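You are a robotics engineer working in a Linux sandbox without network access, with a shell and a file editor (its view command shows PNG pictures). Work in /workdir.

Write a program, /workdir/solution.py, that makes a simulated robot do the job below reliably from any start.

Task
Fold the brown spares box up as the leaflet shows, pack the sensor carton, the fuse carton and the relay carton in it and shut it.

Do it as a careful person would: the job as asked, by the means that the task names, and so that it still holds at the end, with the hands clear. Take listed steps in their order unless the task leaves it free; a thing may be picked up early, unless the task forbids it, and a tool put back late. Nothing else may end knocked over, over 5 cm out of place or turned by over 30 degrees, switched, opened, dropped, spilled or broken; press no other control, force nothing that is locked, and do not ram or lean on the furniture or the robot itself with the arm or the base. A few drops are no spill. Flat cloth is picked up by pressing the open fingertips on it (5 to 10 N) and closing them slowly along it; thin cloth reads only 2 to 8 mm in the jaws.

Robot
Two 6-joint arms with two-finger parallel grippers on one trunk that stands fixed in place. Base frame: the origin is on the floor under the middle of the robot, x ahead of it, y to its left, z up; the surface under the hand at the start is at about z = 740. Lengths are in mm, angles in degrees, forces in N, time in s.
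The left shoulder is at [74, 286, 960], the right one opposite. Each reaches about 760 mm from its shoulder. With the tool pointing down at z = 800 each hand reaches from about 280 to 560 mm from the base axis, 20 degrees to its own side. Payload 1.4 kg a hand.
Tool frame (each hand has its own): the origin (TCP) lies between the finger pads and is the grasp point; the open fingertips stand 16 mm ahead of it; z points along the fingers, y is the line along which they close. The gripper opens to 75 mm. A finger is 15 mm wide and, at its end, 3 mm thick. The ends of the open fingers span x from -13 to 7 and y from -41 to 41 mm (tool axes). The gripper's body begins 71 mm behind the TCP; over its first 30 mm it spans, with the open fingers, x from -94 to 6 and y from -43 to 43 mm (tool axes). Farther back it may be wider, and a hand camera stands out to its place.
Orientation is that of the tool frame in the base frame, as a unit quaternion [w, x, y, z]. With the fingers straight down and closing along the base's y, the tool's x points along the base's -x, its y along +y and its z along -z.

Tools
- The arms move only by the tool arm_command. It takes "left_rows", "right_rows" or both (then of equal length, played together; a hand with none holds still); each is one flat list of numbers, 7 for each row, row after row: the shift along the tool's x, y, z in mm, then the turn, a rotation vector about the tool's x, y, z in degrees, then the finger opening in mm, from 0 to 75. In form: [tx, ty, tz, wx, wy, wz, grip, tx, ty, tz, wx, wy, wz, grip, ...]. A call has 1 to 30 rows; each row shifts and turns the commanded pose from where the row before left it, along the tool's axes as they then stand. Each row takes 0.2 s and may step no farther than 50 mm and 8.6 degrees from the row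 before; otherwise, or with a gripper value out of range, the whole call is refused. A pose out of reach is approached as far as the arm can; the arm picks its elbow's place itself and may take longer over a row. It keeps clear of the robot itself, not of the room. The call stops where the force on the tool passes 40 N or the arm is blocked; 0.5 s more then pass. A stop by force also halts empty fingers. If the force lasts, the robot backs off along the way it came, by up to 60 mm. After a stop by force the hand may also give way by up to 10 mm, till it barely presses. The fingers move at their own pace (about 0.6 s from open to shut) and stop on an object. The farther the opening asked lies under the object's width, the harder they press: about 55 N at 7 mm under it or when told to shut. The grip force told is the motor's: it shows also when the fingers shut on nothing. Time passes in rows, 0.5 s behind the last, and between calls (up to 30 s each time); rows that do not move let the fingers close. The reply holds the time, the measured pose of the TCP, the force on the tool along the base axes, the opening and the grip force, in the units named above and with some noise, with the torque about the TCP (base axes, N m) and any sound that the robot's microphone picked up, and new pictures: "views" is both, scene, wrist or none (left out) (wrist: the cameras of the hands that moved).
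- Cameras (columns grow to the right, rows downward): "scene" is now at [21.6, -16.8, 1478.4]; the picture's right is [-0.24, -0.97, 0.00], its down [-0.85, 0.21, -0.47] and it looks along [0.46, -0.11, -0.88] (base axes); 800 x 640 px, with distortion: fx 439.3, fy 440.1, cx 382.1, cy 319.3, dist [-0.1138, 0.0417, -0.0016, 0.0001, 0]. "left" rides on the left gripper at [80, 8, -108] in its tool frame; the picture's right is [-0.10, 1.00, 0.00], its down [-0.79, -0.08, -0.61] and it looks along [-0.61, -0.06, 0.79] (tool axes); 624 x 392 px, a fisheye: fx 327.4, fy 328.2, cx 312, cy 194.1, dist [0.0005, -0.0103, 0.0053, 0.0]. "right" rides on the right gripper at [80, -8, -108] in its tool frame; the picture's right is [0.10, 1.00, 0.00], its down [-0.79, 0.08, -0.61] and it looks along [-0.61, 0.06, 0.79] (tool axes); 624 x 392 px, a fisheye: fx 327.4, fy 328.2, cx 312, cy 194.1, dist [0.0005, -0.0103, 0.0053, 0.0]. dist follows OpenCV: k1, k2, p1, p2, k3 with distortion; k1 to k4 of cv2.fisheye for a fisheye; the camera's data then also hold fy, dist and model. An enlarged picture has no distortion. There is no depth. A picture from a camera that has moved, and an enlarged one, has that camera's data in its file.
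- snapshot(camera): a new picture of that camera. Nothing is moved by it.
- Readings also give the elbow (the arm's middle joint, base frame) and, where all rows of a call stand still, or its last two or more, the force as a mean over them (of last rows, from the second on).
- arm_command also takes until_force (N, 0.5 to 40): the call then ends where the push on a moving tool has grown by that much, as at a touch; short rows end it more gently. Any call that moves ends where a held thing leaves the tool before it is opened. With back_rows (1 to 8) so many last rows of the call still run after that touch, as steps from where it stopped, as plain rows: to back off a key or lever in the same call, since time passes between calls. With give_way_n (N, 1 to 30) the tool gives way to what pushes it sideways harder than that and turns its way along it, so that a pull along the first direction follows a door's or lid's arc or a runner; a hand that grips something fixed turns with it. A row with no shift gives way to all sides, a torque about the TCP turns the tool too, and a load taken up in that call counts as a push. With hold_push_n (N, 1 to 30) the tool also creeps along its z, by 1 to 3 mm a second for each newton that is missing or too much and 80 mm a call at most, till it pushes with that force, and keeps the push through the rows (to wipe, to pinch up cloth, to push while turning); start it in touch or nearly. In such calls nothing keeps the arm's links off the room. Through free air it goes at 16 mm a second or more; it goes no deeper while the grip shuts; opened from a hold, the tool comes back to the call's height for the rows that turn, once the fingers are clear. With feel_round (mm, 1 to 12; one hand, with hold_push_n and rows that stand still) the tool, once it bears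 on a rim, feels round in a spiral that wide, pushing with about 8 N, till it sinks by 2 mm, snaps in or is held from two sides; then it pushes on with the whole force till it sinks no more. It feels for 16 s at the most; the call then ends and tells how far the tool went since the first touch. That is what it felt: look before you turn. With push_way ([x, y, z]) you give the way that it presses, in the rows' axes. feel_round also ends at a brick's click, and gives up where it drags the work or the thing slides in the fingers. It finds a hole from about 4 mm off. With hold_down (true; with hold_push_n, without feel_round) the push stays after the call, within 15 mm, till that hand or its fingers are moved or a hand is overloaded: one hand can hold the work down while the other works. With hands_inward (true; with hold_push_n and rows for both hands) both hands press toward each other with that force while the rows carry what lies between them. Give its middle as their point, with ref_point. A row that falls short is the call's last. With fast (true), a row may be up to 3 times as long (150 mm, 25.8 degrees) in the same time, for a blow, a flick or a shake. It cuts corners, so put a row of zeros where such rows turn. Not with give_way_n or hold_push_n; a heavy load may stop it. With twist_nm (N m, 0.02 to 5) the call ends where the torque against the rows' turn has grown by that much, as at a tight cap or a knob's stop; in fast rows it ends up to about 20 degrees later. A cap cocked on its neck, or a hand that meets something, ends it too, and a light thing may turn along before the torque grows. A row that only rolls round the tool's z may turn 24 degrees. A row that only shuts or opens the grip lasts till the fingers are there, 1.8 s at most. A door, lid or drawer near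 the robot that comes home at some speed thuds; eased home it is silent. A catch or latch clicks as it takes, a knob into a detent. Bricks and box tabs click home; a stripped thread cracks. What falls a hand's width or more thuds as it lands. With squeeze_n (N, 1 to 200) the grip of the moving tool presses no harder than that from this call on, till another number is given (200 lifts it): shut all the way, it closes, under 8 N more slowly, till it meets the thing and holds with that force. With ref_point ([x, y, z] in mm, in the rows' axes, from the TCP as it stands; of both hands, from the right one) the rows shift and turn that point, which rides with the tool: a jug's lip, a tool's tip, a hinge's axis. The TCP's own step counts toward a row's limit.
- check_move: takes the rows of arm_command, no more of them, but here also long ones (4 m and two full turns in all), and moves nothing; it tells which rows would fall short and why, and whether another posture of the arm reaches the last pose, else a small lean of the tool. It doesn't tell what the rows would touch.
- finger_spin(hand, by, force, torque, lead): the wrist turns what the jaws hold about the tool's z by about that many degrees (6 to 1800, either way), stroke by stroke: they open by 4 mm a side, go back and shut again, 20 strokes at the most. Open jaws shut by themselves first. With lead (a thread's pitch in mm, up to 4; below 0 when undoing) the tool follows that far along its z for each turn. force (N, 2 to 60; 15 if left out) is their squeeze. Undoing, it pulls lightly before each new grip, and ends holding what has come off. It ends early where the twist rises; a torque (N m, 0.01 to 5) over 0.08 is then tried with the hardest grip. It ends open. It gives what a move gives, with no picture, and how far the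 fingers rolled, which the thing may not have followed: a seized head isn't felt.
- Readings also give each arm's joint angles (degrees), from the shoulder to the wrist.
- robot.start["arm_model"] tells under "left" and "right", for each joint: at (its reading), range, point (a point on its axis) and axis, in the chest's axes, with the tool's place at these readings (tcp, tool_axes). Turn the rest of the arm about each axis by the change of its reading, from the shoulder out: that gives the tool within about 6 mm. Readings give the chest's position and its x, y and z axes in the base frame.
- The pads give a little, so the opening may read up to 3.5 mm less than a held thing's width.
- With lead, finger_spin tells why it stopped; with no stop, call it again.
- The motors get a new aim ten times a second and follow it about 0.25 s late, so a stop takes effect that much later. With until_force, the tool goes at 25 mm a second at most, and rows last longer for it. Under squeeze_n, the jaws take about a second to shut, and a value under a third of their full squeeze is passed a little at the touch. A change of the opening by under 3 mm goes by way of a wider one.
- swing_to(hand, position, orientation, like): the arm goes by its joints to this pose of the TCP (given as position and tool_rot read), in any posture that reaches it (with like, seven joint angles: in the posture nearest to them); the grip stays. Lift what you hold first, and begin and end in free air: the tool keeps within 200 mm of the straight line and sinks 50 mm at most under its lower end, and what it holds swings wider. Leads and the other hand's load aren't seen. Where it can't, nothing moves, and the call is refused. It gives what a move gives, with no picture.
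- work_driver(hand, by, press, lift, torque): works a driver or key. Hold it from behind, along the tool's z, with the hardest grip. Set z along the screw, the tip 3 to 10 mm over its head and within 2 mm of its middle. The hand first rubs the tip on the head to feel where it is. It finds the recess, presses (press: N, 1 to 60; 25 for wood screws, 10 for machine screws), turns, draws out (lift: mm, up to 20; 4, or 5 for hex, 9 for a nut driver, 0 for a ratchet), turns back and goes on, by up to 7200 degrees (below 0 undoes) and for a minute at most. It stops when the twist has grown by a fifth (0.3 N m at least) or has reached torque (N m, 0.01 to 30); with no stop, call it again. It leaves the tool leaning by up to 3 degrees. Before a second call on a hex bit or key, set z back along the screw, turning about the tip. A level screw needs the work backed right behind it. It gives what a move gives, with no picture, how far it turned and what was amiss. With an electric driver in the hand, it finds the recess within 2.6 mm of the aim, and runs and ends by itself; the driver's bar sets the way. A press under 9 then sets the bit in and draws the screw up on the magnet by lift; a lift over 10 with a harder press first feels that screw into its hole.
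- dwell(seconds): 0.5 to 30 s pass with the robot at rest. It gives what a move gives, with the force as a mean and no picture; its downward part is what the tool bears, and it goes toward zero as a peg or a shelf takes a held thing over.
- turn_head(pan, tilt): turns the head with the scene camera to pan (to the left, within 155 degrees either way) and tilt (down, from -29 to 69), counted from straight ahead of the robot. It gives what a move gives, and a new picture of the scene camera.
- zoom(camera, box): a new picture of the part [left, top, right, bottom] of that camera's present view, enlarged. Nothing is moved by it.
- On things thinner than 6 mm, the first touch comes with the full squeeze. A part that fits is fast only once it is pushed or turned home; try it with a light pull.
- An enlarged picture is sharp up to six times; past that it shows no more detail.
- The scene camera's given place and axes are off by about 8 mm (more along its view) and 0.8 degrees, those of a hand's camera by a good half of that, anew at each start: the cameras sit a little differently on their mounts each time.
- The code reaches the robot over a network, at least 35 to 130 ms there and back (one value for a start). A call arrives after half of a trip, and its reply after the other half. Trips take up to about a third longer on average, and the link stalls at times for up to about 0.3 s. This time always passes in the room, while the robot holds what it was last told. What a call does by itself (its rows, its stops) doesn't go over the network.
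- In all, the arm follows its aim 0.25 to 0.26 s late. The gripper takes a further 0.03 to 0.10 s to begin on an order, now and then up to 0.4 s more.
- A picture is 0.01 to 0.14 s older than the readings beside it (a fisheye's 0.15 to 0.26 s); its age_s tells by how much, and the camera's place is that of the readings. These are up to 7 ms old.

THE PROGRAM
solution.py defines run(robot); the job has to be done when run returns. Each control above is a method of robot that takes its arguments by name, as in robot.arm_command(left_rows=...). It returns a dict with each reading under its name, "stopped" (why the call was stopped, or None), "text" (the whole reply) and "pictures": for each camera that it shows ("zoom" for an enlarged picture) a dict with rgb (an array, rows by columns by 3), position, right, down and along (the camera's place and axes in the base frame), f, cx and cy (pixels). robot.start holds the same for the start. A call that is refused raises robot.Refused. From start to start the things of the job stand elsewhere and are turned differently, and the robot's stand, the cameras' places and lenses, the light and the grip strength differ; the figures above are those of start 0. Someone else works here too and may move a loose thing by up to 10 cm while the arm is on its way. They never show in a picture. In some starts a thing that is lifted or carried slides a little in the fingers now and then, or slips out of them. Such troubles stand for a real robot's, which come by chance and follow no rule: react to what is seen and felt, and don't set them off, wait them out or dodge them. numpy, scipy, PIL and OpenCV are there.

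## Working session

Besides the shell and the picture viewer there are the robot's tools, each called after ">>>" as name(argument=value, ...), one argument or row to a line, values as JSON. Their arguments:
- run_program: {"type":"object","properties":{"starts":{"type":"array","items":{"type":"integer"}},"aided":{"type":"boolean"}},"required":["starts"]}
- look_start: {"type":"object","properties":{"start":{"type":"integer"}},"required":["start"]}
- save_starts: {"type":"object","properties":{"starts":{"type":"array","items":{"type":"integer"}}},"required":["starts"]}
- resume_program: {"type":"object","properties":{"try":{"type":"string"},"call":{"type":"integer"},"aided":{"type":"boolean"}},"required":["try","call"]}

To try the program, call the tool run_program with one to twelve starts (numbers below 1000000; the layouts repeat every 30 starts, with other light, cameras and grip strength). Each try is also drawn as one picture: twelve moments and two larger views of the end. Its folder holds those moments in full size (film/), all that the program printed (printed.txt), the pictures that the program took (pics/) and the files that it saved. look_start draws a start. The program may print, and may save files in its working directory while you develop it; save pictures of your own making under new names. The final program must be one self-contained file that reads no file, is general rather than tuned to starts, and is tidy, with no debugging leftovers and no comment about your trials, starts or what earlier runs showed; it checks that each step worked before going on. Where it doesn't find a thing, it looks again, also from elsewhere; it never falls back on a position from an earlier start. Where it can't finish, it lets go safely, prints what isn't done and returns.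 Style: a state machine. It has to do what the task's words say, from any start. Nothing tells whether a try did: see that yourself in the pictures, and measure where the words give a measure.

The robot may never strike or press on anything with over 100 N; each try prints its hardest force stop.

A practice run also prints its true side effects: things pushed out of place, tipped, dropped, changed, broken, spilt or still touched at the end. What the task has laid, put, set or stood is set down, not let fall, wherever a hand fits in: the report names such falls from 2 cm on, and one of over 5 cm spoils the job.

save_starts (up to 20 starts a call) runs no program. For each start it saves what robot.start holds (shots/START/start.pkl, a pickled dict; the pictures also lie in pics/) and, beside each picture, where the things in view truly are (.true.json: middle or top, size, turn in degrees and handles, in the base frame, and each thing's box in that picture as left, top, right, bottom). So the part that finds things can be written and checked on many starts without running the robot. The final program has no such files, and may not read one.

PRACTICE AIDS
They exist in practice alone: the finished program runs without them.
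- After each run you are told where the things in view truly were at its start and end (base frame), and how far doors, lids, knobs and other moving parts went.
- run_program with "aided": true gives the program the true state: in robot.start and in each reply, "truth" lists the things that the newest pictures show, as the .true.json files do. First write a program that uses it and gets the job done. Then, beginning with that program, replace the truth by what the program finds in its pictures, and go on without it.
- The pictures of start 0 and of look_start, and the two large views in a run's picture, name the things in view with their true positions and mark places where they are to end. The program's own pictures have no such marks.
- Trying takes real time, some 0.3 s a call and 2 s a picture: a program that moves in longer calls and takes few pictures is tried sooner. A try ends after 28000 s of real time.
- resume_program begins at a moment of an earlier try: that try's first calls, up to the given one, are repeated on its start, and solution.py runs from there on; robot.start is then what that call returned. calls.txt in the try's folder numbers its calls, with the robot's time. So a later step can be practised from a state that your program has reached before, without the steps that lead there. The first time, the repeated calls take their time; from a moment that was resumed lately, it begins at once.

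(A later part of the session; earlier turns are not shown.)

```bash
cd /workdir && cat p4.py
```

```text
# --------------------------------------------------------------- the scene

ROBOT_FRAME = on_table((0, 0, 0))
LOOKOUTS = ((345, 240, 200), (200, 300, 230))
SLOTS = {'sensor': -57, 'fuse': 2, 'relay': 59}


def distances(mask):
    """For each cell of the plan, how far off the nearest cell of the mask is."""
    return CELL * cv2.distanceTransform(np.uint8(mask == 0), cv2.DIST_L2, 5)


def least(layer, points):
    """The smallest value that a layer of the plan has under these points."""
    return sample(layer, cells(np.reshape(points, (-1, 3)))).min()


def grasp_height(carton):
    """How high the fingertips take a carton: zero unless it has tipped on its side or end."""
    return max(0, carton[5] - 26)


class Scene:
    """What is known of the table and the things on it, and the looks that tell it."""

    def __init__(self, robot, hands):
        self.robot, self.hands = robot, hands
        self.head_fix = np.eye(4)
        self.box, self.cartons = Box.flat(), {}
        self.overview = self.view = None
        self.table = self.obstacles = self.front = None
        self.folding_spot = self.wing_spot = None

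    def head_view(self, picture):
        return View(picture, self.head_fix @ camera_frame(picture))

    def hand_view(self, side):
        arm, reply = self.hands.arms[side], self.hands.reply
        return View(reply['pictures'][arm.name], arm.true_pose(reply) @ arm.mount)

    def wide_view(self):
        return self.head_view(self.robot.snapshot(camera='scene')['pictures']['scene'])

    def close_view(self, box):
        half = np.array([152, 122])
        middle = self.overview.project(apply(box.frame, (0, 50, 0)))
        middle = np.clip(middle, half, self.overview.evidence.shape[::-1] - half)
        corners = np.r_[middle - half, middle + half].astype(int).tolist()
        return self.head_view(self.robot.zoom(camera='scene', box=corners)['pictures']['zoom'])

    def stand_back(self, lookout=LOOKOUTS[0], **options):
        self.hands.both([Way(lookout, pointing(90), 75), STILL], ROBOT_FRAME, **options)

    def stand_by(self, box):
        """Bring the hands to where they hide nothing of the box, and above all of it."""
        corners = apply(np.linalg.inv(ROBOT_FRAME), np.vstack(box.solids() + self.box.moved(box.place).solids()))
        ahead, height = np.clip(box['x'] - 20, 330, 390), max(110, corners[:, 2].max() + 40)
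        self.hands.follow({side: [mirror(Way(
            (np.clip((side * corners[:, 0]).max() + 70, 130, 380), ahead, height),
            pointing(90, 25, 180), None), side)] for side in SIDES}, ROBOT_FRAME)

    def survey(self, attempt):
        """Find the blank, the table, the cartons and whatever else stands there."""
        self.stand_back(LOOKOUTS[attempt % len(LOOKOUTS)])
        picture = self.robot.turn_head(pan=0, tilt=61 - 3 * attempt)['pictures']['scene']
        self.overview = self.view = self.head_view(picture)
        self.box = self.view.search_box(self.box)
        if self.view.agreement(self.box) < 0.6:
            raise Trouble('the blank is not in view')
        self.calibrate([self.robot.start])
        seen, self.table = self.view.table_top()
        self.front = PLAN[self.table & (np.abs(PLAN[..., 1]) < 50), 0].min()
        self.find_cartons(CARTONS, self.view)
        things = self.box.solids() + list(map(carton_solid, self.cartons.values()))
        free = np.uint8(seen) | cv2.dilate(self.view.shadow(things), disc(9))
        free = cv2.morphologyEx(free, cv2.MORPH_CLOSE, disc(11))
        self.obstacles = (free == 0) & (PLAN[..., 0] > np.maximum(430, 1.15 * np.abs(PLAN[..., 1])))
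        self.folding_spot = self.clear_spot(408, 398, 112, [(300, 110), (215, 160), (150, 290)])
        self.wing_spot = self.clear_spot(325, 295, 35, [(310, 280)])

    def calibrate(self, replies):
        """Bring the head camera and both arms into accord over the flat blank.
        Returns how many of its pictures the less successful hand could use."""
        view, arms, to_box = self.view, self.hands.arms.values(), np.linalg.inv(self.box.frame)
        result = view.align(lambda values: to_box @ view.camera @ twist(values), HEAD_SPREAD, (5, 3))
        if not result:
            raise Trouble("the blank's outline is not clear")
        for arm in arms:
            calibrate_mount(arm, [reply['pictures'][arm.name] for reply in [self.robot.start, *replies]])
        matched = min([calibrate_arm(arm, self.box, replies) for arm in arms])
        shift = (ARM_SAG[6:] - np.mean([arm.base_error for arm in arms], 0)) * [1, 1, 0]
        for arm in arms:
            arm.base_error = arm.base_error + shift
            arm.settle(self.hands.reply)
        self.box = self.box.moved(self.box.place + shift)
        view.camera = frame(origin=shift) @ view.camera @ twist(result[0])
        self.head_fix = view.camera @ np.linalg.inv(camera_frame(view.lens))
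        return matched

    def look(self, hinges=None, expected=None):
        """Measure the box's place and the given hinges. It is either as
        expected, or as it was, or else it is searched for."""
        guesses = [expected, self.box] if expected else [self.box]
        self.stand_by(guesses[0])
        if self.measure(guesses, hinges):
            return
        self.stand_back()
        view = self.wide_view()
        if not self.measure([view.search_box(guess) for guess in guesses], hinges):
            raise Trouble('the box does not look as it should')

    def measure(self, guesses, hinges):
        self.view = self.close_view(guesses[0])
        box = max((self.view.fit_box(guess, hinges) for guess in guesses),
                  key=lambda fitted: self.view.card_score(fitted.solids()))
        if self.view.agreement(box) < 0.86:
            return False
        self.box = box
        return True

    def is_tilted(self, side):
        """Whether the blank is raised on this side, over the other side's crease."""
        view = self.close_view(self.box)
        scores = {angle: view.card_score(self.box.changed({('side', -side): angle}).solids(
            about(-side * HALF_WIDTH * X, -side * Y, angle))) for angle in range(0, 50, 5)}
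        return max(scores, key=scores.get) >= 30

    def viewpoints(self, first):
        yield first or self.wide_view()
        for lookout in LOOKOUTS:
            self.stand_back(lookout, views='wrist')
            yield self.wide_view()
            yield from map(self.hand_view, SIDES)

    def find_cartons(self, names, first=None):
        missing = set(names)
        for view in self.viewpoints(first):
            for name in sorted(missing):
                carton = view.find_carton(name, self.table)
                if carton is not None:
                    self.cartons[name] = carton
                    missing.remove(name)
            if not missing:
                return
        raise Trouble(f'the {" and the ".join(sorted(missing))} carton cannot be found')

    def room(self, solids=()):
        """For each cell of the plan, the distance to the obstacles and these solids."""
        return distances(self.obstacles | paint(PLAN.shape[:2], map(cells, solids)))

    def clear_spot(self, wish, nearest, margin, zones):
        """A place for the box, `wish` ahead of the robot if it can be and `margin` behind
        the table's edge, where the zones (their reach to the left and ahead) are free."""
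        wish, nearest = np.maximum((wish, nearest), self.front + margin)

        def cost(spot):
            ahead, left, _ = (PLAN[self.obstacles] - spot).T
            depth = max(np.min([wide - left, far - ahead, left + 150], 0).max(initial=0)
                        for wide, far in zones)
            return 3 * depth + np.hypot(spot[0] - wish, spot[1])

        return min((np.array([x, y, 0]) for x in np.linspace(nearest, wish, 6)
                    for y in range(-80, 1, 10)), key=cost)

    def is_in_slot(self, name):
        """Whether the last look shows the carton lying flat in its place in the box."""
        inside = paint(PLAN.shape[:2], [cells(self.box.solids()[0])])
        carton = self.view.find_carton(name, inside, CARD)
        if carton is None or grasp_height(carton):
            return False
        corners = apply(np.linalg.inv(self.box.frame), carton_solid(carton))[:, :2]
        within = (np.abs(corners) < [HALF_WIDTH + 2, HALF_DEPTH - 3]).all()
        return within and abs(corners[:, 0].mean() - SLOTS[name]) < 22

    def gap_to_box(self, name):
        """How far the middle of a carton lies outside the box's walls, once these stand."""
        x, y, _ = np.abs(apply(np.linalg.inv(self.box.frame), (*self.cartons[name][:2], TABLE)))
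        return max(x - HALF_WIDTH, y - HALF_DEPTH) if self.box['front'] > 80 else np.inf


# -------------------------------------------------------- moving the cartons

LANE, HOVER, LIFTED, OVER_WALL, TOPPLE = 305.0, 40.0, 40.0, WALL_TOP + 24, 50.0


def in_the_way(scene, solid):
    """Whether a carton lies in the lane that the box and the hands need, or
    too near the robot to be packed from there."""
    right = min(scene.folding_spot[1] + 25, scene.wing_spot[1] + 25, 0) - LANE
    return (solid[:, 1].max() > right and solid[:, 1].min() < LANE - 20) or solid[:, 0].mean() < 295


def parking_place(scene, name):
    """A free place on the table for a carton, beside the lane."""
    others = [carton_solid(scene.cartons[other]) for other in CARTONS if other != name]
    room, edge, fixtures = scene.room(others + scene.box.solids()), distances(~scene.table), scene.room()
    side = np.sign(scene.cartons[name][1])
    offset = next(y for y in range(300, 500, 5)
                  if not in_the_way(scene, carton_solid((400, side * (y - 22), 0, *CARTONS[name]))))

    def cost(place):
        solid = carton_solid((*place, *CARTONS[name]))
        lacks = (20 - least(edge, solid), 45 - least(room, solid), 100 - least(fixtures, solid))
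        return np.maximum(lacks, 0) @ [30, 20, 5] + abs(place[0] - 360) + 2 * abs(place[1])

    return min(((x, side * (offset + y), 0) for x in range(340, 521, 10) for y in range(0, 91, 15)), key=cost)


def choose_grasp(scene, arm, carton):
    """The frame of the handiest grasp and the tool's axes in it, if there is one."""
    room, options = scene.room(), []
    for yaw in (carton[2], carton[2] + 180):
        work = on_table((*carton[:2], yaw)) @ frame(origin=grasp_height(carton) * Z)
        for lean in range(-25, 31, 5):
            tip, axes, *_ = carried(Way(5 * Z, pointing(90, lean)), work)
            if all(arm.nearest_joints(tip - margin * X, axes, 4) is not None for margin in (0, 2 * BODY_SLACK)):
                crowding = max(0, 30 - least(room, apply(frame(axes, tip), HAND_CORNERS)))
                outward = abs(wrap(yaw + 20 * np.sign(arm.shoulder[1])))
                askew = arm.joints_for(tip, axes) is None
                options.append((abs(lean - 10) + outward / 4 + crowding + 12 * askew, work, pointing(90, lean)))
    return min(options, key=lambda option: option[0])[1:] if options else None


def reaching(place, side):
    """Tool axes that suit a carton too far off or too near to be grasped."""
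    return pointing(0, 30) if place[0] > 300 else pointing(80 * side, 24, 180)


def hover(hands, scene, name, side):
    """Bring the open hand close over a carton, guided by the hand's camera."""
    arm, heights = hands.arms[side], (95, 75, 65)
    for look in range(6):
        carton = scene.cartons[name]
        beside = frame(origin=(max(carton[0] - 35, 235), carton[1], TABLE))
        work, axes = choose_grasp(scene, arm, carton) or (beside, reaching(carton, side))
        lowest = WALL_TOP + 10 if scene.gap_to_box(name) < 0 else 0
        hands.follow({side: [Way(max(z, lowest) * Z, axes, 75) for z in heights] + [STILL] * 3}, work, views='wrist')
        near = np.linalg.norm(PLAN[..., :2] - carton[:2], axis=-1) < 170
        found = scene.hand_view(side).find_carton(name, near & scene.table, cut_off=60)
        if found is None:
            raise Trouble(f'the {name} carton is not under the hand')
        scene.cartons[name] = found
        across, along, _ = np.abs(apply(np.linalg.inv(on_table(carton)), (*found[:2], TABLE)))
        if look and across < 7 and along < 14 and abs(wrap(found[2] - carton[2], 180)) < 10 and found[5] == carton[5]:
            return
        heights = (58, 48, HOVER)
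    raise Trouble(f'the {name} carton does not keep its place')


def drag_carton(hands, scene, name, side):
    """Press a fingertip on a carton that cannot be grasped, and draw it to where it can."""
    x, y, *_, height = scene.cartons[name]
    start = np.array([max(x, 218), y, TABLE + height])
    way = (np.array([400, -330 * side, 0]) - start) * [1, 1, 0]
    way /= np.linalg.norm(way)
    start, axes = start - 4 * way, reaching(start, side)
    hands.follow({side: [Way(start + 25 * Z, axes), STILL, STILL] + press(start, axes, 6, 20)})
    hands.follow({side: [Way(start + by * way, axes, 0, 2.5 * way - 6 * Z) for by in span(0, 130, 8)]
                  + lift_off(start + 130 * way, axes, 60)})


def move_carton(hands, scene, name, goal, height):
    """Carry a carton to the place `goal`, passing just before it at this height; returns whether it was
    set down there. One out of reach is drawn nearer instead, and a tipped one is laid flat on the table."""
    side = LEFT if scene.cartons[name][1] > 0 else RIGHT
    hover(hands, scene, name, side)
    arm, carton, boxed = hands.arms[side], scene.cartons[name], scene.gap_to_box(name) < 0
    grasp = choose_grasp(scene, arm, carton)
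    if grasp is None:
        drag_carton(hands, scene, name, side)
        return False
    (work, axes), width, tipped = grasp, carton[3], grasp_height(carton) > 0
    tight, loose, wide = width - 6, width + 10, width + (18 if boxed else 35)
    hands.follow({side: [Way(z * Z, axes, wide) for z in span(HOVER + 15 * boxed, -1, 6)]
                  + [Way(-Z, axes, grip, -2.5 * Z) for grip in (wide, wide, *span(wide, tight, 9), tight, tight)]}, work)
    if hands.squeeze(side) < HOLDING:
        raise Trouble(f'the fingers missed the {name} carton')
    hands.laden = side
    hands.follow({side: [Way(z * Z, axes, tight) for z in (15, height if boxed else LIFTED)]}, work)
    work = on_table(parking_place(scene, name) if tipped else goal)
    upright = frame(origin=grasp_height(carton) * Z)
    resting = about(-side * width / 2 * X, Y, -side * TOPPLE * tipped) @ upright

    def held(pose, shift, grip=tight):
        return carried(Way(0 * Z, axes, grip), frame(origin=shift) @ pose)

    gate = np.clip(apply(np.linalg.inv(work), arm.way.tip), -190, 190) * X
    hands.follow({side: [held(upright, gate + height * Z), held(upright, height * Z), STILL]
                  + [held(resting, z * Z) for z in span(height, -2, 9)] + [STILL]}, work)
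    hands.laden, seated = None, hands.height(side) < CARD + 8
    hands.follow({side: [held(resting, z * resting[:3, 2], loose) for z in (-2, -2, -2, 12, 30, 90)]}, work)
    return seated and not tipped
```

```bash
cd /workdir && cat p6.py
```

```text
# -------------------------------------------------------- the state machine

class State(Enum):
    SURVEY = 'finding the blank and the cartons'
    CLEAR = 'making room for the work'
    PLACE = 'laying the blank in front of the robot'
    CALIBRATE = 'measuring the hands against the blank'
    CREASE_SIDES = 'creasing the sides'
    RAISE_SIDES = 'raising the sides'
    FOLD_EARS = 'folding the ears in'
    CREASE_FRONT = 'creasing the front wall'
    ROLL_FRONT = 'raising the front wall and rolling it over the ears'
    LOCK_FRONT = 'locking the tabs'
    CREASE_BACK = 'creasing the back wall'
    FOLD_WINGS = "folding the lid's wings"
    FOLD_FLAP = "folding the lid's flap"
    RAISE_BACK = 'raising the back wall and the lid'
    PACK = 'packing the cartons'
    SHUT = 'shutting the lid'
    DONE = 'done'


FLAP_SPOT, SHUTTING_SPOT = np.array([390, 110, -91]), np.array([390, -20, -90])
EDGE_GRIPS = ((70, 8, 15), (70, 8, 15), (0, 12, 17), (0, 12, 17), (70, 6, 17), (70, 10, 13))
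FRONT_FREE = dict.fromkeys(('front', 'top', 'inner'), (0, 93))
LID_LOW = {'back': (0, 36)}
LID_FREE = {'back': (0, 96), 'lid': (-6, 99)}


def side_hinges(side):
    return {('side', side): (0, 111), **{('ear', side, end): (-81, 120) for end in (BACK, FRONT)}}


class GiveUp(Exception):
    """A step has failed too often."""


class Job:
    """Each state's method returns the next state. It returns None after it has
    acted, so that the same state tests the result."""

    def __init__(self, robot):
        self.hands = Hands(robot)
        self.scene = Scene(robot, self.hands)
        self.state, self.tries = State.SURVEY, Counter()
        self.creased, self.set_down = set(), set()
        self.lid_pressed = False
        self.pending = None

    @property
    def box(self):
        return self.scene.box

    def attempt(self, action, limit):
        """Count a try at an action; returns how many went before."""
        self.tries[action] += 1
        if self.tries[action] > limit:
            raise GiveUp
        return self.tries[action] - 1

    def expect(self, hinges=None, place=None, angles=None):
        """Note what the coming move should change, for the look that follows it."""
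        box = self.box.changed(angles or {})
        box = box if place is None else box.moved(place)
        self.pending = hinges, (box if box != self.box else None)

    def is_at(self, place, distance, angle):
        offset = self.box.place - place
        return np.hypot(*offset[:2]) < distance and abs(wrap(offset[2])) < angle

    def is_packed(self, name):
        """A carton that has slipped on its way is taken up again, as long as that may still succeed."""
        return (name in self.set_down or self.tries['pack', name] > 5) and self.scene.is_in_slot(name)

    def carry(self, move, goal):
        """Set the box elsewhere, with the hand that is not needed out of its way."""
        self.attempt(('carry', self.state), 5)
        self.expect({'back': (0, 96)}, goal)
        idle = RIGHT if move is carry_by_side else LEFT
        self.hands.player(ROBOT_FRAME, idle)([Way((300, 330, 200), pointing(90, 20, 180))])
        move(self.hands, self.box, goal)

    def survey(self):
        self.scene.survey(self.attempt('survey', 3))
        return State.CLEAR

    def clear(self):
        scene = self.scene
        if self.tries['clear']:
            scene.stand_back()
            view = scene.wide_view()
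            scene.box = view.search_box(self.box)
            scene.find_cartons(CARTONS, view)
        names = [name for name, carton in scene.cartons.items() if in_the_way(scene, carton_solid(carton))]
        if not names:
            return State.PLACE
        self.attempt('clear', 12)
        name = min(names, key=lambda name: scene.cartons[name][0])
        move_carton(self.hands, scene, name, parking_place(scene, name), LIFTED)
        return None

    def place(self):
        goal, slack = self.scene.folding_spot, 1 + self.tries['slide'] / 10
        if self.tries['slide'] and self.is_at(goal, 16 * slack, 5 * slack):
            return State.CALIBRATE
        self.attempt('slide', 10)
        self.expect()
        if not self.is_at(goal, 16, 5):
            self.expect(place=slide_blank(self.hands, self.scene, goal))
        return None

    def calibrate(self):
        before = self.box.place
        replies = view_blank(self.hands, self.box, self.attempt('calibrate', 4))
        self.scene.look()
        if not self.is_at(before, 4, 2):
            return State.PLACE
        return State.CREASE_SIDES if self.scene.calibrate(replies) == len(replies) else None

    def crease_sides(self):
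        if len(self.creased) == 2:
            return State.RAISE_SIDES
        if not self.creased and not self.is_at(self.scene.folding_spot, 40, 14):
            return State.PLACE
        self.expect()
        if self.creased:
            self.attempt('crease from below', 4)
            side, = self.creased
            raised = crease_from_below(self.hands, self.scene, side)
        else:
            attempt = self.attempt('crease by edge', 10)
            side = RIGHT if attempt % 2 else LEFT
            raised = crease_by_edge(self.hands, self.scene, side, *EDGE_GRIPS[attempt % len(EDGE_GRIPS)])
        if raised:
            self.creased.add(-side)
            self.box['side', -side] = 10
        else:
            self.creased.clear()
        return None

    def raise_sides(self):
        for side in SIDES:
            if self.box['side', side] < 78:
                self.attempt(('side', side), 4)
                self.expect(side_hinges(side), angles={
                    ('side', side): 90, ('ear', side, BACK): -35, ('ear', side, FRONT): -35})
                return raise_side(self.hands, self.box, side)
        return State.FOLD_EARS

    def fold_ears(self):
        for side in SIDES:
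            ends = [end for end in (BACK, FRONT) if self.box['ear', side, end] < 68]
            if ends:
                self.expect(side_hinges(side), angles={('ear', side, end): 80 for end in ends})
                return fold_ears(self.hands, self.box, side, ends, self.attempt(('ears', side), 4))
        return State.CREASE_FRONT

    def crease_front(self):
        if self.box['front'] > 15:
            return State.ROLL_FRONT
        self.attempt('crease front', 3)
        goal = self.scene.folding_spot
        self.expect({'front': (0, 45), **side_hinges(RIGHT), **side_hinges(LEFT)}, goal, {'front': 24})
        return crease_wall(self.hands, self.box, FRONT, 60, goal)

    def roll_front(self):
        if self.hands.clicks >= 2 or self.box['front'] > 80:
            return State.LOCK_FRONT
        if min(self.box['side', side] for side in SIDES) < 86 - self.tries['square']:
            self.expect({('side', side): (60, 111) for side in SIDES})
            return square_sides(self.hands, self.box, self.attempt('square', 6))
        if not self.is_at(self.scene.folding_spot + [12, 0, 0], 28, 12):
            return self.carry(carry_by_side, self.scene.folding_spot + [4, 0, 0])
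        self.attempt('roll', 5)
        self.expect(FRONT_FREE, angles=ROLLED)
        self.hands.clicks = 0
        return roll_front(self.hands, self.box)

    def lock_front(self):
        if self.hands.clicks >= 2:
            self.box.update(ROLLED)
            return State.CREASE_BACK
        if self.box['front'] < 80:
            return State.ROLL_FRONT
        self.expect(FRONT_FREE, angles=ROLLED)
        return seat_tabs(self.hands, self.box, self.attempt('seat', 6))

    def crease_back(self):
        spot = np.array([max(345, self.scene.front + 80), self.scene.folding_spot[1], 0])
        if self.box['x'] > spot[0] + 25:
            return self.carry(carry_by_side, spot)
        for side in SIDES:
            ear = ('ear', side, BACK)
            if self.box[ear] < 85 - self.tries[ear]:
                self.expect({ear: (0, 120), **LID_LOW})
                return fold_ears(self.hands, self.box, side, [BACK], self.attempt(ear, 4))
        if self.box['back'] > 8:
            return State.FOLD_WINGS
        goal = self.scene.wing_spot
        self.expect(LID_LOW, goal, {'back': 14})
        return crease_wall(self.hands, self.box, BACK, 38 + 4 * self.attempt('crease back', 4), goal)

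    def fold_wings(self):
        for side in SIDES:
            wing = ('wing', side)
            if self.box[wing] > 86 - self.tries['overfold', side]:
                continue
            if not self.is_at(self.scene.wing_spot, 40, 12):
                return self.carry(carry_by_side, self.scene.wing_spot)
            self.expect({wing: (0, 129), **LID_LOW}, angles={wing: 80})
            play = self.hands.player(self.box.frame, side)
            if self.box[wing] > 36:
                return overfold_tab(self.hands, play, 188, 24, 24, 4 + 4 * self.attempt(('overfold', side), 4))
            self.attempt(wing, 4)
            return bend_lid_tab(play, 188, 10, 24, 1.0)
        return State.FOLD_FLAP

    def fold_flap(self):
        if not self.is_at(FLAP_SPOT, 35, 10):
            return self.carry(carry_by_side, FLAP_SPOT)
        angle = self.box['flap']
        if angle > 59 or self.tries['overfold flap'] == 3:
            return State.RAISE_BACK
        self.expect({'flap': (0, 111), **LID_LOW}, angles={'flap': 55})
        play = self.hands.player(sideways(self.box, LID_HINGE + LID_LENGTH - LID_HALF_WIDTH))
        if angle > 36:
            return overfold_tab(self.hands, play, -15, 5, 43 - 3 * self.attempt('overfold flap', 3), 3)
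        return bend_lid_tab(play, -15, 62, 5, 1.3 + 0.1 * self.attempt('flap', 4))

    def raise_back(self):
        if self.box['back'] + self.box['lid'] > 40:
            return State.PACK
        self.attempt('raise lid', 3)
        self.expect(LID_FREE, angles={'back': 46, 'lid': 10})
        return raise_lid(self.hands, self.box)

    def pack(self):
        names = [name for name in SLOTS if not self.is_packed(name)]
        if not names:
            return State.SHUT
        name, goal = names[0], np.array([385, self.scene.folding_spot[1], 0])
        if not self.is_at(goal, 300, 60):
            return self.carry(carry_by_side, goal)
        self.scene.find_cartons([name])
        self.attempt(('pack', name), 9)
        self.expect()
        if -10 < self.scene.gap_to_box(name) < 50:
            side = LEFT if self.scene.cartons[name][1] > self.box['y'] else RIGHT
            return drag_carton(self.hands, self.scene, name, side)
        if not self.is_at(goal, 45, 15):
            return self.carry(carry_by_front, goal)
        slot = apply(self.box.frame, (SLOTS[name], 0, 0))
        self.set_down.discard(name)
        if move_carton(self.hands, self.scene, name, (*slot[:2], self.box['yaw']), OVER_WALL):
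            self.set_down.add(name)
        return None

    def shut(self):
        angle = self.box['back'] + self.box['lid']
        if self.lid_pressed and angle > 174:
            return State.DONE
        self.lid_pressed = False
        if not self.is_at(SHUTTING_SPOT, *((100, 25) if angle > 163 else (35, 10))):
            return self.carry(carry_by_front, SHUTTING_SPOT)
        if angle > 163:
            self.attempt('press lid', 5)
            self.expect(LID_FREE, angles={'back': 87, 'lid': 93})
            self.lid_pressed = press_lid_home(self.hands, self.box)
            return self.hands.wait(4)
        attempt = self.attempt('shut', 9)
        self.expect({**LID_FREE, 'flap': (10, 90)}, angles={'back': 87, 'lid': 86, 'flap': 88})
        lower_lid(self.hands, self.box)
        self.box.update(back=55, lid=45)
        return steer_flap(self.hands, self.box, PINCH if attempt % 2 and self.box['flap'] < 62 else TUCK)

    def step(self):
        """Look at what the last move has done, then let the present state act."""
        try:
            if self.pending:
                self.scene.look(*self.pending)
                self.pending = None
            self.state = getattr(self, self.state.name.lower())() or self.state
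        except Trouble as trouble:
            print(f'Trouble while {self.state.value}: {trouble}')
            self.recover()
            self.attempt(('trouble', self.state), 8)

    def recover(self):
        for _ in range(3):
            try:
                return self.hands.let_go()
            except Trouble as trouble:
                print(f'Trouble while letting go: {trouble}')
        raise GiveUp

    def run(self):
        try:
            while self.state is not State.DONE:
                self.step()
            print('The box is folded, packed and shut.')
        except GiveUp:
            states = list(State)
            print('Not done:', '; '.join(state.value for state in states[states.index(self.state):-1]))


def run(robot):
    Job(robot).run()
```

```bash
cd /workdir && cat p5.py
```

```text
# ------------------------------------------------------------ folding moves
# Each is written for the right hand leading, in the box frame unless it says otherwise.

HOLDER = pointing(90, 28, 0)
BACKSTOP = pointing(90, 20, 180)
BLANK_MIDDLE = 58 * Y
ROLLED = {'front': 90, 'top': 90, 'inner': 90,
          **{key: 90 for side in SIDES for key in (('side', side), ('ear', side, FRONT))}}


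def press(point, axes, force, top):
    """Come down on a point from `top` above it and press on it."""
    return ([Way(point + z * Z, axes) for z in (top, 14, 8, 3, 0)]
            + [Way(point, axes, 0, -push * Z) for push in (min(4, force), force)])


def lift_off(point, axes, top):
    return [Way(point, axes), Way(point + top * Z, axes)]


def pinch(point, axes, shut=0):
    """Come down astride a wall and grip it."""
    return ([Way(point + z * Z, axes, 40) for z in (70, 25, 0)]
            + [STILL, Way(point, axes, 20), Way(point, axes, shut), STILL])


def unpinch(point, axes, shut=0, top=70):
    return [Way(point, axes, shut), STILL, Way(point, axes, shut + 30), STILL,
            Way(point + top * Z, axes, shut + 30)]


def through(keys, steps):
    """Rows of numbers that run through the keys, changing by less than `steps` each."""
    keys = np.array(keys, float)
    return [row for start, end in zip(keys, keys[1:])
            for row in np.linspace(start, end, int(np.abs((end - start) / steps).max()) + 2)[1:]]


def plan_slide(scene, goal):
    """The blank's frames on a way to `goal` that keeps clear of other things,
    as far as one stroke of the hands can turn it."""
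    start, angle = scene.box.place, wrap(goal[2] - scene.box['yaw'])
    first, last = (apply(on_table(place), BLANK_MIDDLE) for place in (start, goal))
    room = scene.room(map(carton_solid, scene.cartons.values()))

    def frames(detour, end=1.0, count=16):
        return [on_table((*(first + (last - first) * part + 4 * part * (1 - part) * detour)[:2],
                          start[2] + angle * part)) @ frame(origin=-BLANK_MIDDLE)
                for part in np.linspace(0, end, count)]

    def cost(detour):
        lacks = [max(0, 25 - least(room, apply(step, EDGE_POINTS)),
                     scene.front + 80 - apply(step, BLANK_MIDDLE)[0]) for step in frames(detour)]
        return 2 * sum(lacks) + np.linalg.norm(detour)

    detour = min((np.array([x, y, 0]) for x in range(-80, 41, 20) for y in range(-80, 81, 20)), key=cost)
    share = 1 / max(1, abs(angle) / 100)
    length = np.linalg.norm(last - first) + 3 * np.linalg.norm(detour)
    return frames(detour, share, 3 + int(share * max(length / 12, abs(angle) / 5))), angle * share


def slide_blank(hands, scene, goal):
    """Drag the flat blank toward `goal` with a fingertip of each hand; returns where to."""
    steps, angle = plan_slide(scene, goal)
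    along = np.clip(apply(np.linalg.inv(steps[len(steps) // 2]), (420, 0, TABLE))[1], -25, 15)
    across = steps[0][:3, :3].T @ heading(-90 - angle / 2)
    drag = np.interp(abs(angle), [5, 30], [4.5, 6])
    down, slide, up = {}, {}, {}
    for side in SIDES:
        axes = pointing(0, 15, 40 * side)
        track = [apply(step, along * Y + 110 * side * across + CARD * Z) for step in steps]
        ways = [(end - start) / (np.linalg.norm(end - start) + 0.2) for start, end in zip(track, track[1:])]
        down[side] = press(track[0], axes, 9, 70)
        slide[side] = [Way(point + 12 * way, axes, 0, drag * way - 9 * Z) for point, way in zip(track[1:], ways)]
        up[side] = [Way(track[-1], axes, 0, -9 * Z)] + lift_off(track[-1], axes, 60)
    for _ in range(3):
        hands.follow(down)
        if not any([hands.correct_height(side, CARD) for side in SIDES]):
            break
    hands.follow(slide)
    hands.follow(up)
    return (*steps[-1][:2, 3], scene.box['yaw'] + angle)


def view_blank(hands, box, attempt):
    """Pictures of the flat blank from both hands in two working postures."""
    replies = []
    for point, axes in (((136, 88, 40), pointing(85, 14, 135)), ((110, 7, 40), pointing(90, 33, 180))):
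        path = [Way(point + (z + 12 * attempt) * Z, axes, 75) for z in (45, 15, 0)]
        hands.both(path + [STILL, STILL], box.frame, views='wrist')
        replies.append(hands.reply)
    return replies


def crease_by_edge(hands, scene, side, grip, lean, force):
    """Hold the other side flat and raise the whole blank by friction on this side's edge."""
    play = hands.player(scene.box.frame, side)
    hold, axes = np.array([-120, 35, CARD]), turn(Y, lean) @ turn(X, 2) @ pointing(90)

    def pad(x, z, inward=0, down=0):
        return touching((x, 35, z), axes, grip, -grip / 2 * Y, (-inward, 0, -down))

    def arc(angle, push=force, radius=237):
        (cos, sin), lift = cos_sin(angle), min(angle / 5, 2)
        return pad(radius * cos - HALF_WIDTH, radius * sin, push * cos + lift * sin, push * sin - lift * cos)

    play([pad(SIDE_EDGE + 14, z) for z in (40, 15, 8, 3, 0)]
         + [pad(SIDE_EDGE + x, 0, push, 6) for x, push in
            ((13, 0), (9, 1), (4, 2), (0, 3), (-3, 8), (-4, 12), (-4, force))],
         [Way(hold + z * Z, HOLDER) for z in (37, 12, 0)]
         + [Way(hold, HOLDER, 0, (push, 0, -26)) for push in (0, 5)])
    play([pad(SIDE_EDGE - 4, 0, force, down) for down in span(6, 0, 1)]
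         + [arc(angle) for angle in [*span(0, 3, 0.5), *span(3, 17, 0.8), *span(17, 42, 1)]])
    raised = scene.is_tilted(side)
    descent = [arc(angle) for angle in span(42, 4, 2)] + [arc(3, 6), arc(3, 0, 250)] if raised else []
    play(descent + [pad(SIDE_EDGE + 10, 60)], [STILL] * (len(descent) - 2) + lift_off(hold, HOLDER, 40))
    return raised


def crease_from_below(hands, scene, side):
    """Hold the other side flat and raise the whole blank with a finger under this side."""
    play = hands.player(scene.box.frame, side)
    hold, axes = np.array([-120, 35, CARD]), pointing(90, 35, 180)

    def arc(angle):
        cos, sin = cos_sin(angle)
        return Way((226 * cos - HALF_WIDTH, 35, 226 * sin), axes)

    play(press((155, 35, 0), axes, 4, 30), press(hold, HOLDER, 20, 30))
    play([Way((x, 35, 0), axes, 0, -4 * Z) for x in span(155, 124, 5)]
         + [arc(angle) for angle in [0, *span(0, 6, 1), *span(6, 42, 2.5)]])
    raised = scene.is_tilted(side)
    descent = [arc(angle) for angle in span(42, 3, 4)]
    play(descent + [Way((150, 35, 8), axes), Way((160, 35, 40), axes)],
         [STILL] * len(descent) + lift_off(hold, HOLDER, 40))
    return raised


def raise_side(hands, box, side):
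    """Slip a finger under a side and bend it so far over that it springs back upright."""
    play = hands.player(box.frame, side)
    hold, flat = np.array([-15, 10, CARD]), pointing(90, 50, 180)

    def arc(angle, inward, onward):
        cos, sin = cos_sin(angle)
        return Way((HALF_WIDTH + 29 * cos + 3 * sin, 10, max(0, 1.5 + 29 * sin - 3 * cos)),
                   pointing(90, np.interp(angle, [20, 100], [50, 33]), 180), 0,
                   (-inward * cos - onward * sin, 0, onward * cos - inward * sin))

    play(press((155, 10, 0), flat, 3, 40), press(hold, HOLDER, 25, 60))
    play([Way((x, 10, 0), flat, 0, -3 * Z) for x in span(155, 132, 4)]
         + [Way((132, 10, 0), flat, 0, (-push, 0, -2)) for push in span(0, 5, 1)]
         + [arc(angle, np.interp(angle, [20, 70], [5, 0]), np.interp(angle, [4, 25], [0, 6]))
            for angle in span(0, 70, 4)])
    play([arc(angle, 0, np.interp(angle, [90, 160], [7, 20])) for angle in span(70, 160, 6)])
    hands.wait(6)
    play([arc(angle, 0, np.interp(angle, [90, 160], [0, 11])) for angle in span(160, 70, 14)]
         + [Way((130, 10, 70), None)])
    play(helper=lift_off(hold, HOLDER, 70))


def fold_ears(hands, box, side, ends, attempt):
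    """Sweep ears inward with a rising fingertip, far enough that they stay square."""
    play = hands.player(box.frame, side)
    hold = np.array([-35, 20, CARD])
    play([Way((135, 60, 80), pointing(85, 14, 135))], press(hold, HOLDER, 22, 70))
    for end in ends:
        axes, spot, top = ((pointing(85, 14, 135), 5 * X, 156) if end == BACK
                           else (pointing(225, 4, 135), -4 * X, 152))

        def arc(angle, z=None):
            (cos, sin), radius = cos_sin(angle), np.interp(angle, [0, 150], [38, 31])
            point = (105 - radius * sin + 5 * cos, end * (68.2 + radius * cos + 5 * sin),
                     z or np.interp(angle, [40, 150], [10, 25]))
            return touching(point, axes, 0, spot)

        start, top = min(box['ear', side, end] - 25, 30), top + 4 * attempt
        play([arc(start, 65), arc(start, 30), arc(start)]
             + [arc(angle) for angle in span(start, top, 9)] + [STILL] * 8)
        play([arc(angle) for angle in span(top, 60, 18)] + [arc(60, 65)])
    play([Way((130, 0, 90), pointing(120))], lift_off(hold, HOLDER, 70))


def crease_wall(hands, box, end, angle, goal):
    """Hold the front or back wall flat, tip the tray over it by a side, and set it at `goal`."""
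    play = hands.player(box.frame)
    wall, axes = np.array([HALF_WIDTH, 9 - 9 * end, 18]), pointing(90, 8 + 16 * end)
    hold, holder = np.array([-15, 94 * end - 3, CARD]), turn(X, 2 + 6 * end) @ pointing(0, 36)

    def tipped(by):
        return carried(Way(wall, axes, 0, -Z * min(by / 4, 5) * (end == BACK)),
                       about(np.array([0, HALF_DEPTH * end, CARD / 2]), -end * X, by))

    play(pinch(wall, axes), press(hold, holder, 24, 70))
    play([tipped(by) for by in span(0, angle, 3)] + [STILL] * 5)
    play(helper=lift_off(hold, holder, 20) + [Way((-70, 110 * end, 40), holder),
                                              Way((-140, 120 * end, 90), pointing(50, 20, 0))])
    play([tipped(by) for by in span(angle, 0, 4)])
    hands.follow({RIGHT: unpinch(wall, axes)}, on_table(goal))


def square_sides(hands, box, attempt):
    """Nudge both sides inward past upright."""
    axes, inner = pointing(90, 25, 180), 100 - 3 * attempt
    hands.both([Way((128, -25, 75), axes)] + [Way((x, -25, 28), axes) for x in span(130, inner, 5)]
               + [Way((inner, -25, 28), axes, 0, -push * X) for push in span(0, 4, 1)] + [STILL] * 8
               + [Way((125, -25, z), axes) for z in (28, 80)], box.frame)


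def behind_inner_wall(front, bend, push, gap=0):
    """A key of the roll: the fingertip bears on an inner wall that is bent over by `bend`."""
    inner = panel_frames({'front': front, 'top': 0.7 * bend, 'inner': 0.3 * bend})['inner']
    cos, sin = cos_sin(front + bend)
    return *apply(inner, (0, -140, -2 - gap))[1:], 48, push * sin, -push * cos


def roll_front(hands, box):
    """Push the front wall up, roll the inner wall over the ears with the opening jaws,
    squeeze the two together, and let go only when the other hand presses on their top."""
    play = hands.player(box.frame)
    hold, holder = np.array([-35, 12, CARD]), pointing(90, 28, 10)
    axes, wall = turn(Y, 18) @ pointing(180, 2, 90), np.array([35, -68, 11])
    front, bend = box['front'], box['top'] + box['inner']

    def path(*keys):
        return [touching((35, y, z), axes, grip, -grip / 2 * Y, (0, onward, -down))
                for y, z, grip, onward, down in through(keys, 3.5)]

    def begin(*keys):
        first, *rest = path(keys[0], *keys)
        play([first._replace(tip=(*first.tip[:2], 90)), first], press(hold, holder, 22, 70))
        play(rest)

    if bend < 40:
        low, level = np.clip(84 * cos_sin(front)[1] - 19, 3, 18), (-39, 44, 48, 0, 12)
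        begin((-166, low, 0, 0, 0), (-140, low + 2, 0, 0, 0), (-128, 28, 0, 2, 0), (-112, 43, 0, 3, 0),
              (-95, 56, 0, 3, 0), (-73, 65, 0, 3, 0))
        sag = np.clip(67 - hands.height(RIGHT), 0, 7)
        play(path((-73, 67 + sag, 0, 3, 0), (-63, 68 + sag, 12, 8, 1), (-54, 66 + sag, 24, 9, 4),
                  (-45, 60 + sag, 36, 7, 8), (-40, 52 + sag, 48, 3, 11), level))
    else:
        level = behind_inner_wall(86, 115, 11)
        begin(behind_inner_wall(front, bend, 0, 16), behind_inner_wall(front, bend, 2),
              behind_inner_wall(max(front, 50), bend + 4, 3), behind_inner_wall(78, bend + 10, 6), level)
    down = (-54, 15, 26, -5, 14)
    for _ in range(3):
        play(path(level, (-41, 36, 48, -2, 12), (-46, 28, 48, -4, 13), (-50, 21, 40, -5, 14), down),
             [Way(hold, holder, 0, -push * Z) for push in (19, 15)])
        if hands.height(RIGHT) < 20:
            break
        level = (-45, 42, 48, -2, 9)
        play(path(down, (-60, 24, 14, -3, 6), (-56, 38, 30, -1, 2), level))
    else:
        raise Trouble('the inner wall is caught on the ears')
    play(path(down, (-56, 11, 23, -7, 3)))
    for _ in range(4):
        play(path((-56, 11, 23, -7, 3), (-63, 11, 10, -5, 0)) + [Way(wall, axes, 0, -3 * Y)] * 5 + [Way(wall, axes)])
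        if hands.opening(RIGHT) < 11:
            break
    top = np.array([-68, -66, WALL_TOP])
    play(helper=lift_off(hold, holder, 70) + press(top, holder, 22, 35))
    play([Way(wall, axes, grip) for grip in (0, 9, 14, 20, 26, 26, 26)] + [Way(wall + 80 * Z, axes, 26)])
    play(helper=lift_off(top, holder, 50))


def seat_tabs(hands, box, attempt):
    """Press on top of the front wall so that its tabs snap into the floor; if
    that has failed, first squeeze the inner wall into line."""
    x = (0, 0, 40, -40)[attempt % 4]
    if attempt:
        wall, axes = np.array([x, -68, 10]), pointing(180, 12)
        hands.follow({RIGHT: pinch(wall, axes) + [STILL] * 4 + unpinch(wall, axes, 6)}, box.frame)
    point, axes = np.array([x, -66 + 2 * (attempt % 3), WALL_TOP]), pointing(90, 10, 180)
    hands.follow({RIGHT: press(point, axes, 25, 50) + [STILL] * 6 + lift_off(point, axes, 50)}, box.frame)


def bend_lid_tab(play, y, hold_x, pitch, strength):
    """Hold the lid down and bend the tab whose hinge lies at x = 97 up and over."""
    hold, holder = np.array([hold_x, y - 8, CARD]), turn(X, pitch / 2) @ pointing(90, 44, 0)

    def finger(x, z, lean=52, inward=0, up=0):
        axes = turn(X, np.interp(lean, [-25, 30], [pitch, 5])) @ pointing(90, lean, 180)
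        return Way((x, y, z), axes, 0, strength * np.array([-inward, 0, up]))

    def path(*keys):
        return [finger(*row) for row in through(keys, [3, 3, 6, 1, 1.5])]

    play([finger(150, 80), finger(150, 20)] + [finger(x, 9) for x in span(150, 112, 8)]
         + [finger(111, z) for z in (6, 3, 0)] + [finger(111, 0, 52, 2, -3)],
         [Way(hold + z * Z, holder) for z in (90, 60)])
    play(helper=[Way(hold + z * Z, holder, 0, -push * Z) for z, push in (
        (42, 0), (33, 0), (25, 0), (19, 2), (13, 5), (7, 8), (3, 11), (0, 14), (0, 18), (0, 22), (0, 28))])
    play(path((111, 0, 52, 2, -3), (113, 7, 52, 5, 4), (111, 15, 50, 8, 5), (106, 17, 42, 10, 3)),
         [Way(hold, holder, 0, (12 * (strength - 1) * part, 0, -28)) for part in span(0, 1, 0.08)])
    play(path((106, 17, 42, 10, 3), (100, 9, 12, 11, 0)) + [STILL] * 4)
    play([finger(104, 10, 12, 4), finger(135, 15, 12), finger(140, 90, 12)])
    play(helper=[Way(hold + z * Z, holder) for z in (0, 12, 27, 90)] + [Way((-130, y - 60, 100), holder)])


def overfold_tab(hands, play, y, pitch, last, seconds):
    """Stand one finger on the lid and close the other over the raised tab, down to `last`."""
    def jaws(z, grip, lean=-3, inward=0, down=0):
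        axes = turn(X, np.interp(lean, [-25, 30], [pitch, 5])) @ pointing(90, lean, 180)
        return touching((51, y, z), axes, grip, grip / 2 * Y, (-inward, 0, -down))

    def closing(grip):
        return jaws(3, grip, np.interp(grip, [26, 34, 42, 52, 68, 75], [-7, -18, -23, -21, -5, -3]),
                    np.interp(grip, [28, 40, 55, 72], [2, 7, 7, 2]), 28)

    play([jaws(z, 75) for z in (95, 50, 40, 30, 22, 16, 11, 7, 3)] + [jaws(3, 75, down=push) for push in (4, 28)])
    play([closing(grip) for grip in span(75, 47, 3.2)])
    play([closing(grip) for grip in span(47, last, 3.2)])
    hands.wait(seconds)
    play([jaws(3, max(last + 4, grip), lean, down=push) for grip, lean, push in ((28, -12, 14), (40, -17, 8), (60, -15, 0))]
         + [jaws(z, 75, -12) for z in (5, 20, 35, 90)])


def carry_by_side(hands, box, goal):
    """The left hand takes the box by its left side and sets it at `goal`."""
    wall, axes = np.array([-HALF_WIDTH, -15, 18]), turn(X, 8) @ pointing(90)
    hands.follow({LEFT: pinch(wall, axes)}, box.frame)
    hands.follow({LEFT: [Way(wall + 3 * Z, axes)] + unpinch(wall, axes)}, on_table(goal))


def carry_by_front(hands, box, goal):
    """The right hand takes the box by its front wall and slides it to `goal`."""
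    wall, axes = np.array([0, -68, 18]), pointing(180, 12)
    hands.follow({RIGHT: [Way(wall + 190 * Z, axes, 40)] + pinch(wall, axes, 2)}, box.frame)
    hands.follow({RIGHT: unpinch(wall, axes, 2, 190)}, on_table(goal))


def sideways(box, shift=0):
    """The box frame turned so that x points toward the lid."""
    return box.frame @ frame(turn(Z, 90), shift * Y)


def lid_point(angle, along, outside, back=None):
    """In the sideways frame, a point by the lid when that has turned by `angle` in all."""
    back = min(angle, 90) if back is None else back
    lid = panel_frames({'back': back, 'lid': angle - back})['lid']
    _, y, z = apply(lid, (0, LID_HINGE + along, CARD / 2 - outside))
    return np.array([y, 0, z])


def raise_lid(hands, box):
    """Lift the lid from below until the back wall stands against the ears."""
    play = hands.player(sideways(box))
    hold = np.array([-12, -20, CARD])

    def under(angle, push=2.5):
        cos, sin = cos_sin(angle)
        return Way(lid_point(angle, np.interp(angle, [20, 70], [120, 105]), 3),
                   pointing(90, np.interp(angle, [30, 120], [62, 20]), 180), 0,
                   np.array([-sin, 0, cos]) * push * (angle >= 14))

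    play([Way(point, under(0).axes) for point in ((290, 0, 90), (285, 0, 22), (260, 0, 18))] + [under(7)],
         press(hold, HOLDER, 24, 80))
    play([under(angle) for angle in span(7, 108, 3)] + [STILL] * 15)
    play([under(angle, 0) for angle in span(108, 50, 8)] + [Way((240, 0, 150), None)])
    play(helper=lift_off(hold, HOLDER, 70))


def lower_lid(hands, box):
    """Hook the gripper's sloping edge behind the lid and bring it down to the front wall."""
    play = hands.player(sideways(box))
    start, backstop = box['back'] + box['lid'], pointing(90, 35, 0)

    def hook(angle, above=0):
        lean = np.interp(angle, [70, 115, 140, 156], [-8, 2, 18, 44])
        cos, sin = cos_sin(min(48 + lean, 180 - angle))
        part = np.interp(angle, [start, max(118, start + 20)], [0, 1])
        edge = lid_point(angle, LID_LENGTH, 2, box['back'] + (90 - box['back']) * part)
        tip = edge + np.interp(angle, [130, 156], [45, 68]) * np.array([cos, 0, -sin]) + (4, 0, above)
        return Way(tip, pointing(np.interp(angle, [140, 156], [180, 100]), lean, 180), 0,
                   -4 * part * np.array([sin, 0, cos]))

    play([hook(start, 65)], [Way((-100, 0, 70), backstop), Way((-90, 0, 14), backstop)]
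         + press((-76, 0, 0), backstop, 18, 14)[2:])
    play([hook(start, above) for above in (30, 10)] + [hook(angle) for angle in span(start, 156, 3)])


def on_lid(angle, along, grip, lean, inward, down, above=0):
    """The inner fingertip on the lid; the hand leans by `lean` against the lid's normal."""
    point = lid_point(angle, along, 2, 90 - min(inward, 4)) + above * Z
    return touching(point, pointing(90, lean + angle - 180, 0), grip, -grip / 2 * Y, (inward, 0, -down))


# Keys of on_lid. To tuck, the outer finger bends the flap in; then the hand bears down and eases
# its jaws, so that the flap slides off the pad behind the wall. To pinch, the jaws close on the
# lid and the edge of a flap that has sprung back too far to be tucked.
TUCK = ((159, 112, 42, 24, 0, 2), (159, 106, 42, 24, 1, 2), (160, 92, 42, 27, 15, 4),
        (165, 92, 42, 27, 15, 4), (177, 92, 42, 7, 15, 10), (177, 92, 48, 5, 9, 9),
        (177, 92, 54, 2, 2, 6), (177, 92, 64, 1, 0, 3))
PINCH = ((157, 102, 75, 32, 0, 2), (157, 85, 67, 31, 3, 2), (157, 85, 52, 47, 3, 2), (157, 85, 42, 60, 3, 2),
         *[(157, 85, 38, 64, 3, 2)] * 5, (157, 88, 55, 46, 1, 2), (157, 90, 75, 32, 0, 2), (158, 92, 75, 14, 0, 2))


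def steer_flap(hands, box, keys):
    """The left hand takes the lid over from the right one, which then backs the box, and works the flap."""
    play, stop = hands.player(sideways(box)), np.array([70, -6, 0])
    play(helper=[Way((-82, 0, 2), None), Way((-125, 0, 40), None), Way((-120, 0, 135), pointing(90, 10, 0))]
         + [on_lid(*keys[0], above) for above in span(60, 0, 7)])
    play([Way((45, 0, 85), None), Way(stop + (70, 0, 70), BACKSTOP)])
    play([Way(stop + (x, 0, z), BACKSTOP) for x, z in ((50, 40), (26, 10), (16, 6), (8, 5), (0, 4), (0, 0))]
         + [Way(stop, BACKSTOP, 0, -push * Z) for push in (4, 21)])
    rows = through(keys, [1.5, 3, 4, 4, 1.5, 1.5])
    play([Way(stop, BACKSTOP, 0, (-0.5 * row[4], 0, -21)) for row in rows], [on_lid(*row) for row in rows])
    play([Way(stop + (x, 0, z), BACKSTOP) for x, z in ((0, 0), (8, 4), (50, 60))])
    play(helper=[on_lid(*keys[-1][:4], 0, 0, above) for above in (0, 10, 30, 60)]
         + [Way((-70, 0, 195), pointing(90, 10, 0), None)])


def press_lid_home(hands, box):
    """Push down a lid whose flap is already behind the front wall, until it lies level."""
    def finger(angle, above=0):
        return touching(lid_point(angle, 104, 2) + above * Z, pointing(90, -8, 0), 40, -20 * Y, -Z)

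    start, angle = min(box['back'] + box['lid'], 176), 177
    hands.follow({LEFT: [finger(start, above) for above in (60, 20, 8, 0)]}, sideways(box))
    for _ in range(5):
        hands.follow({LEFT: [finger(step) for step in span(start, angle, 1.5)] + [STILL]}, sideways(box))
        spare = hands.height(LEFT, -20 * Y) - WALL_TOP
        if spare < 0.5:
            break
        start, angle = angle, angle + min(spare + 1, 8) / 1.8
    hands.follow({LEFT: [finger(angle, above) for above in (10, 30, 70)]}, sideways(box))
    return spare < 3
```

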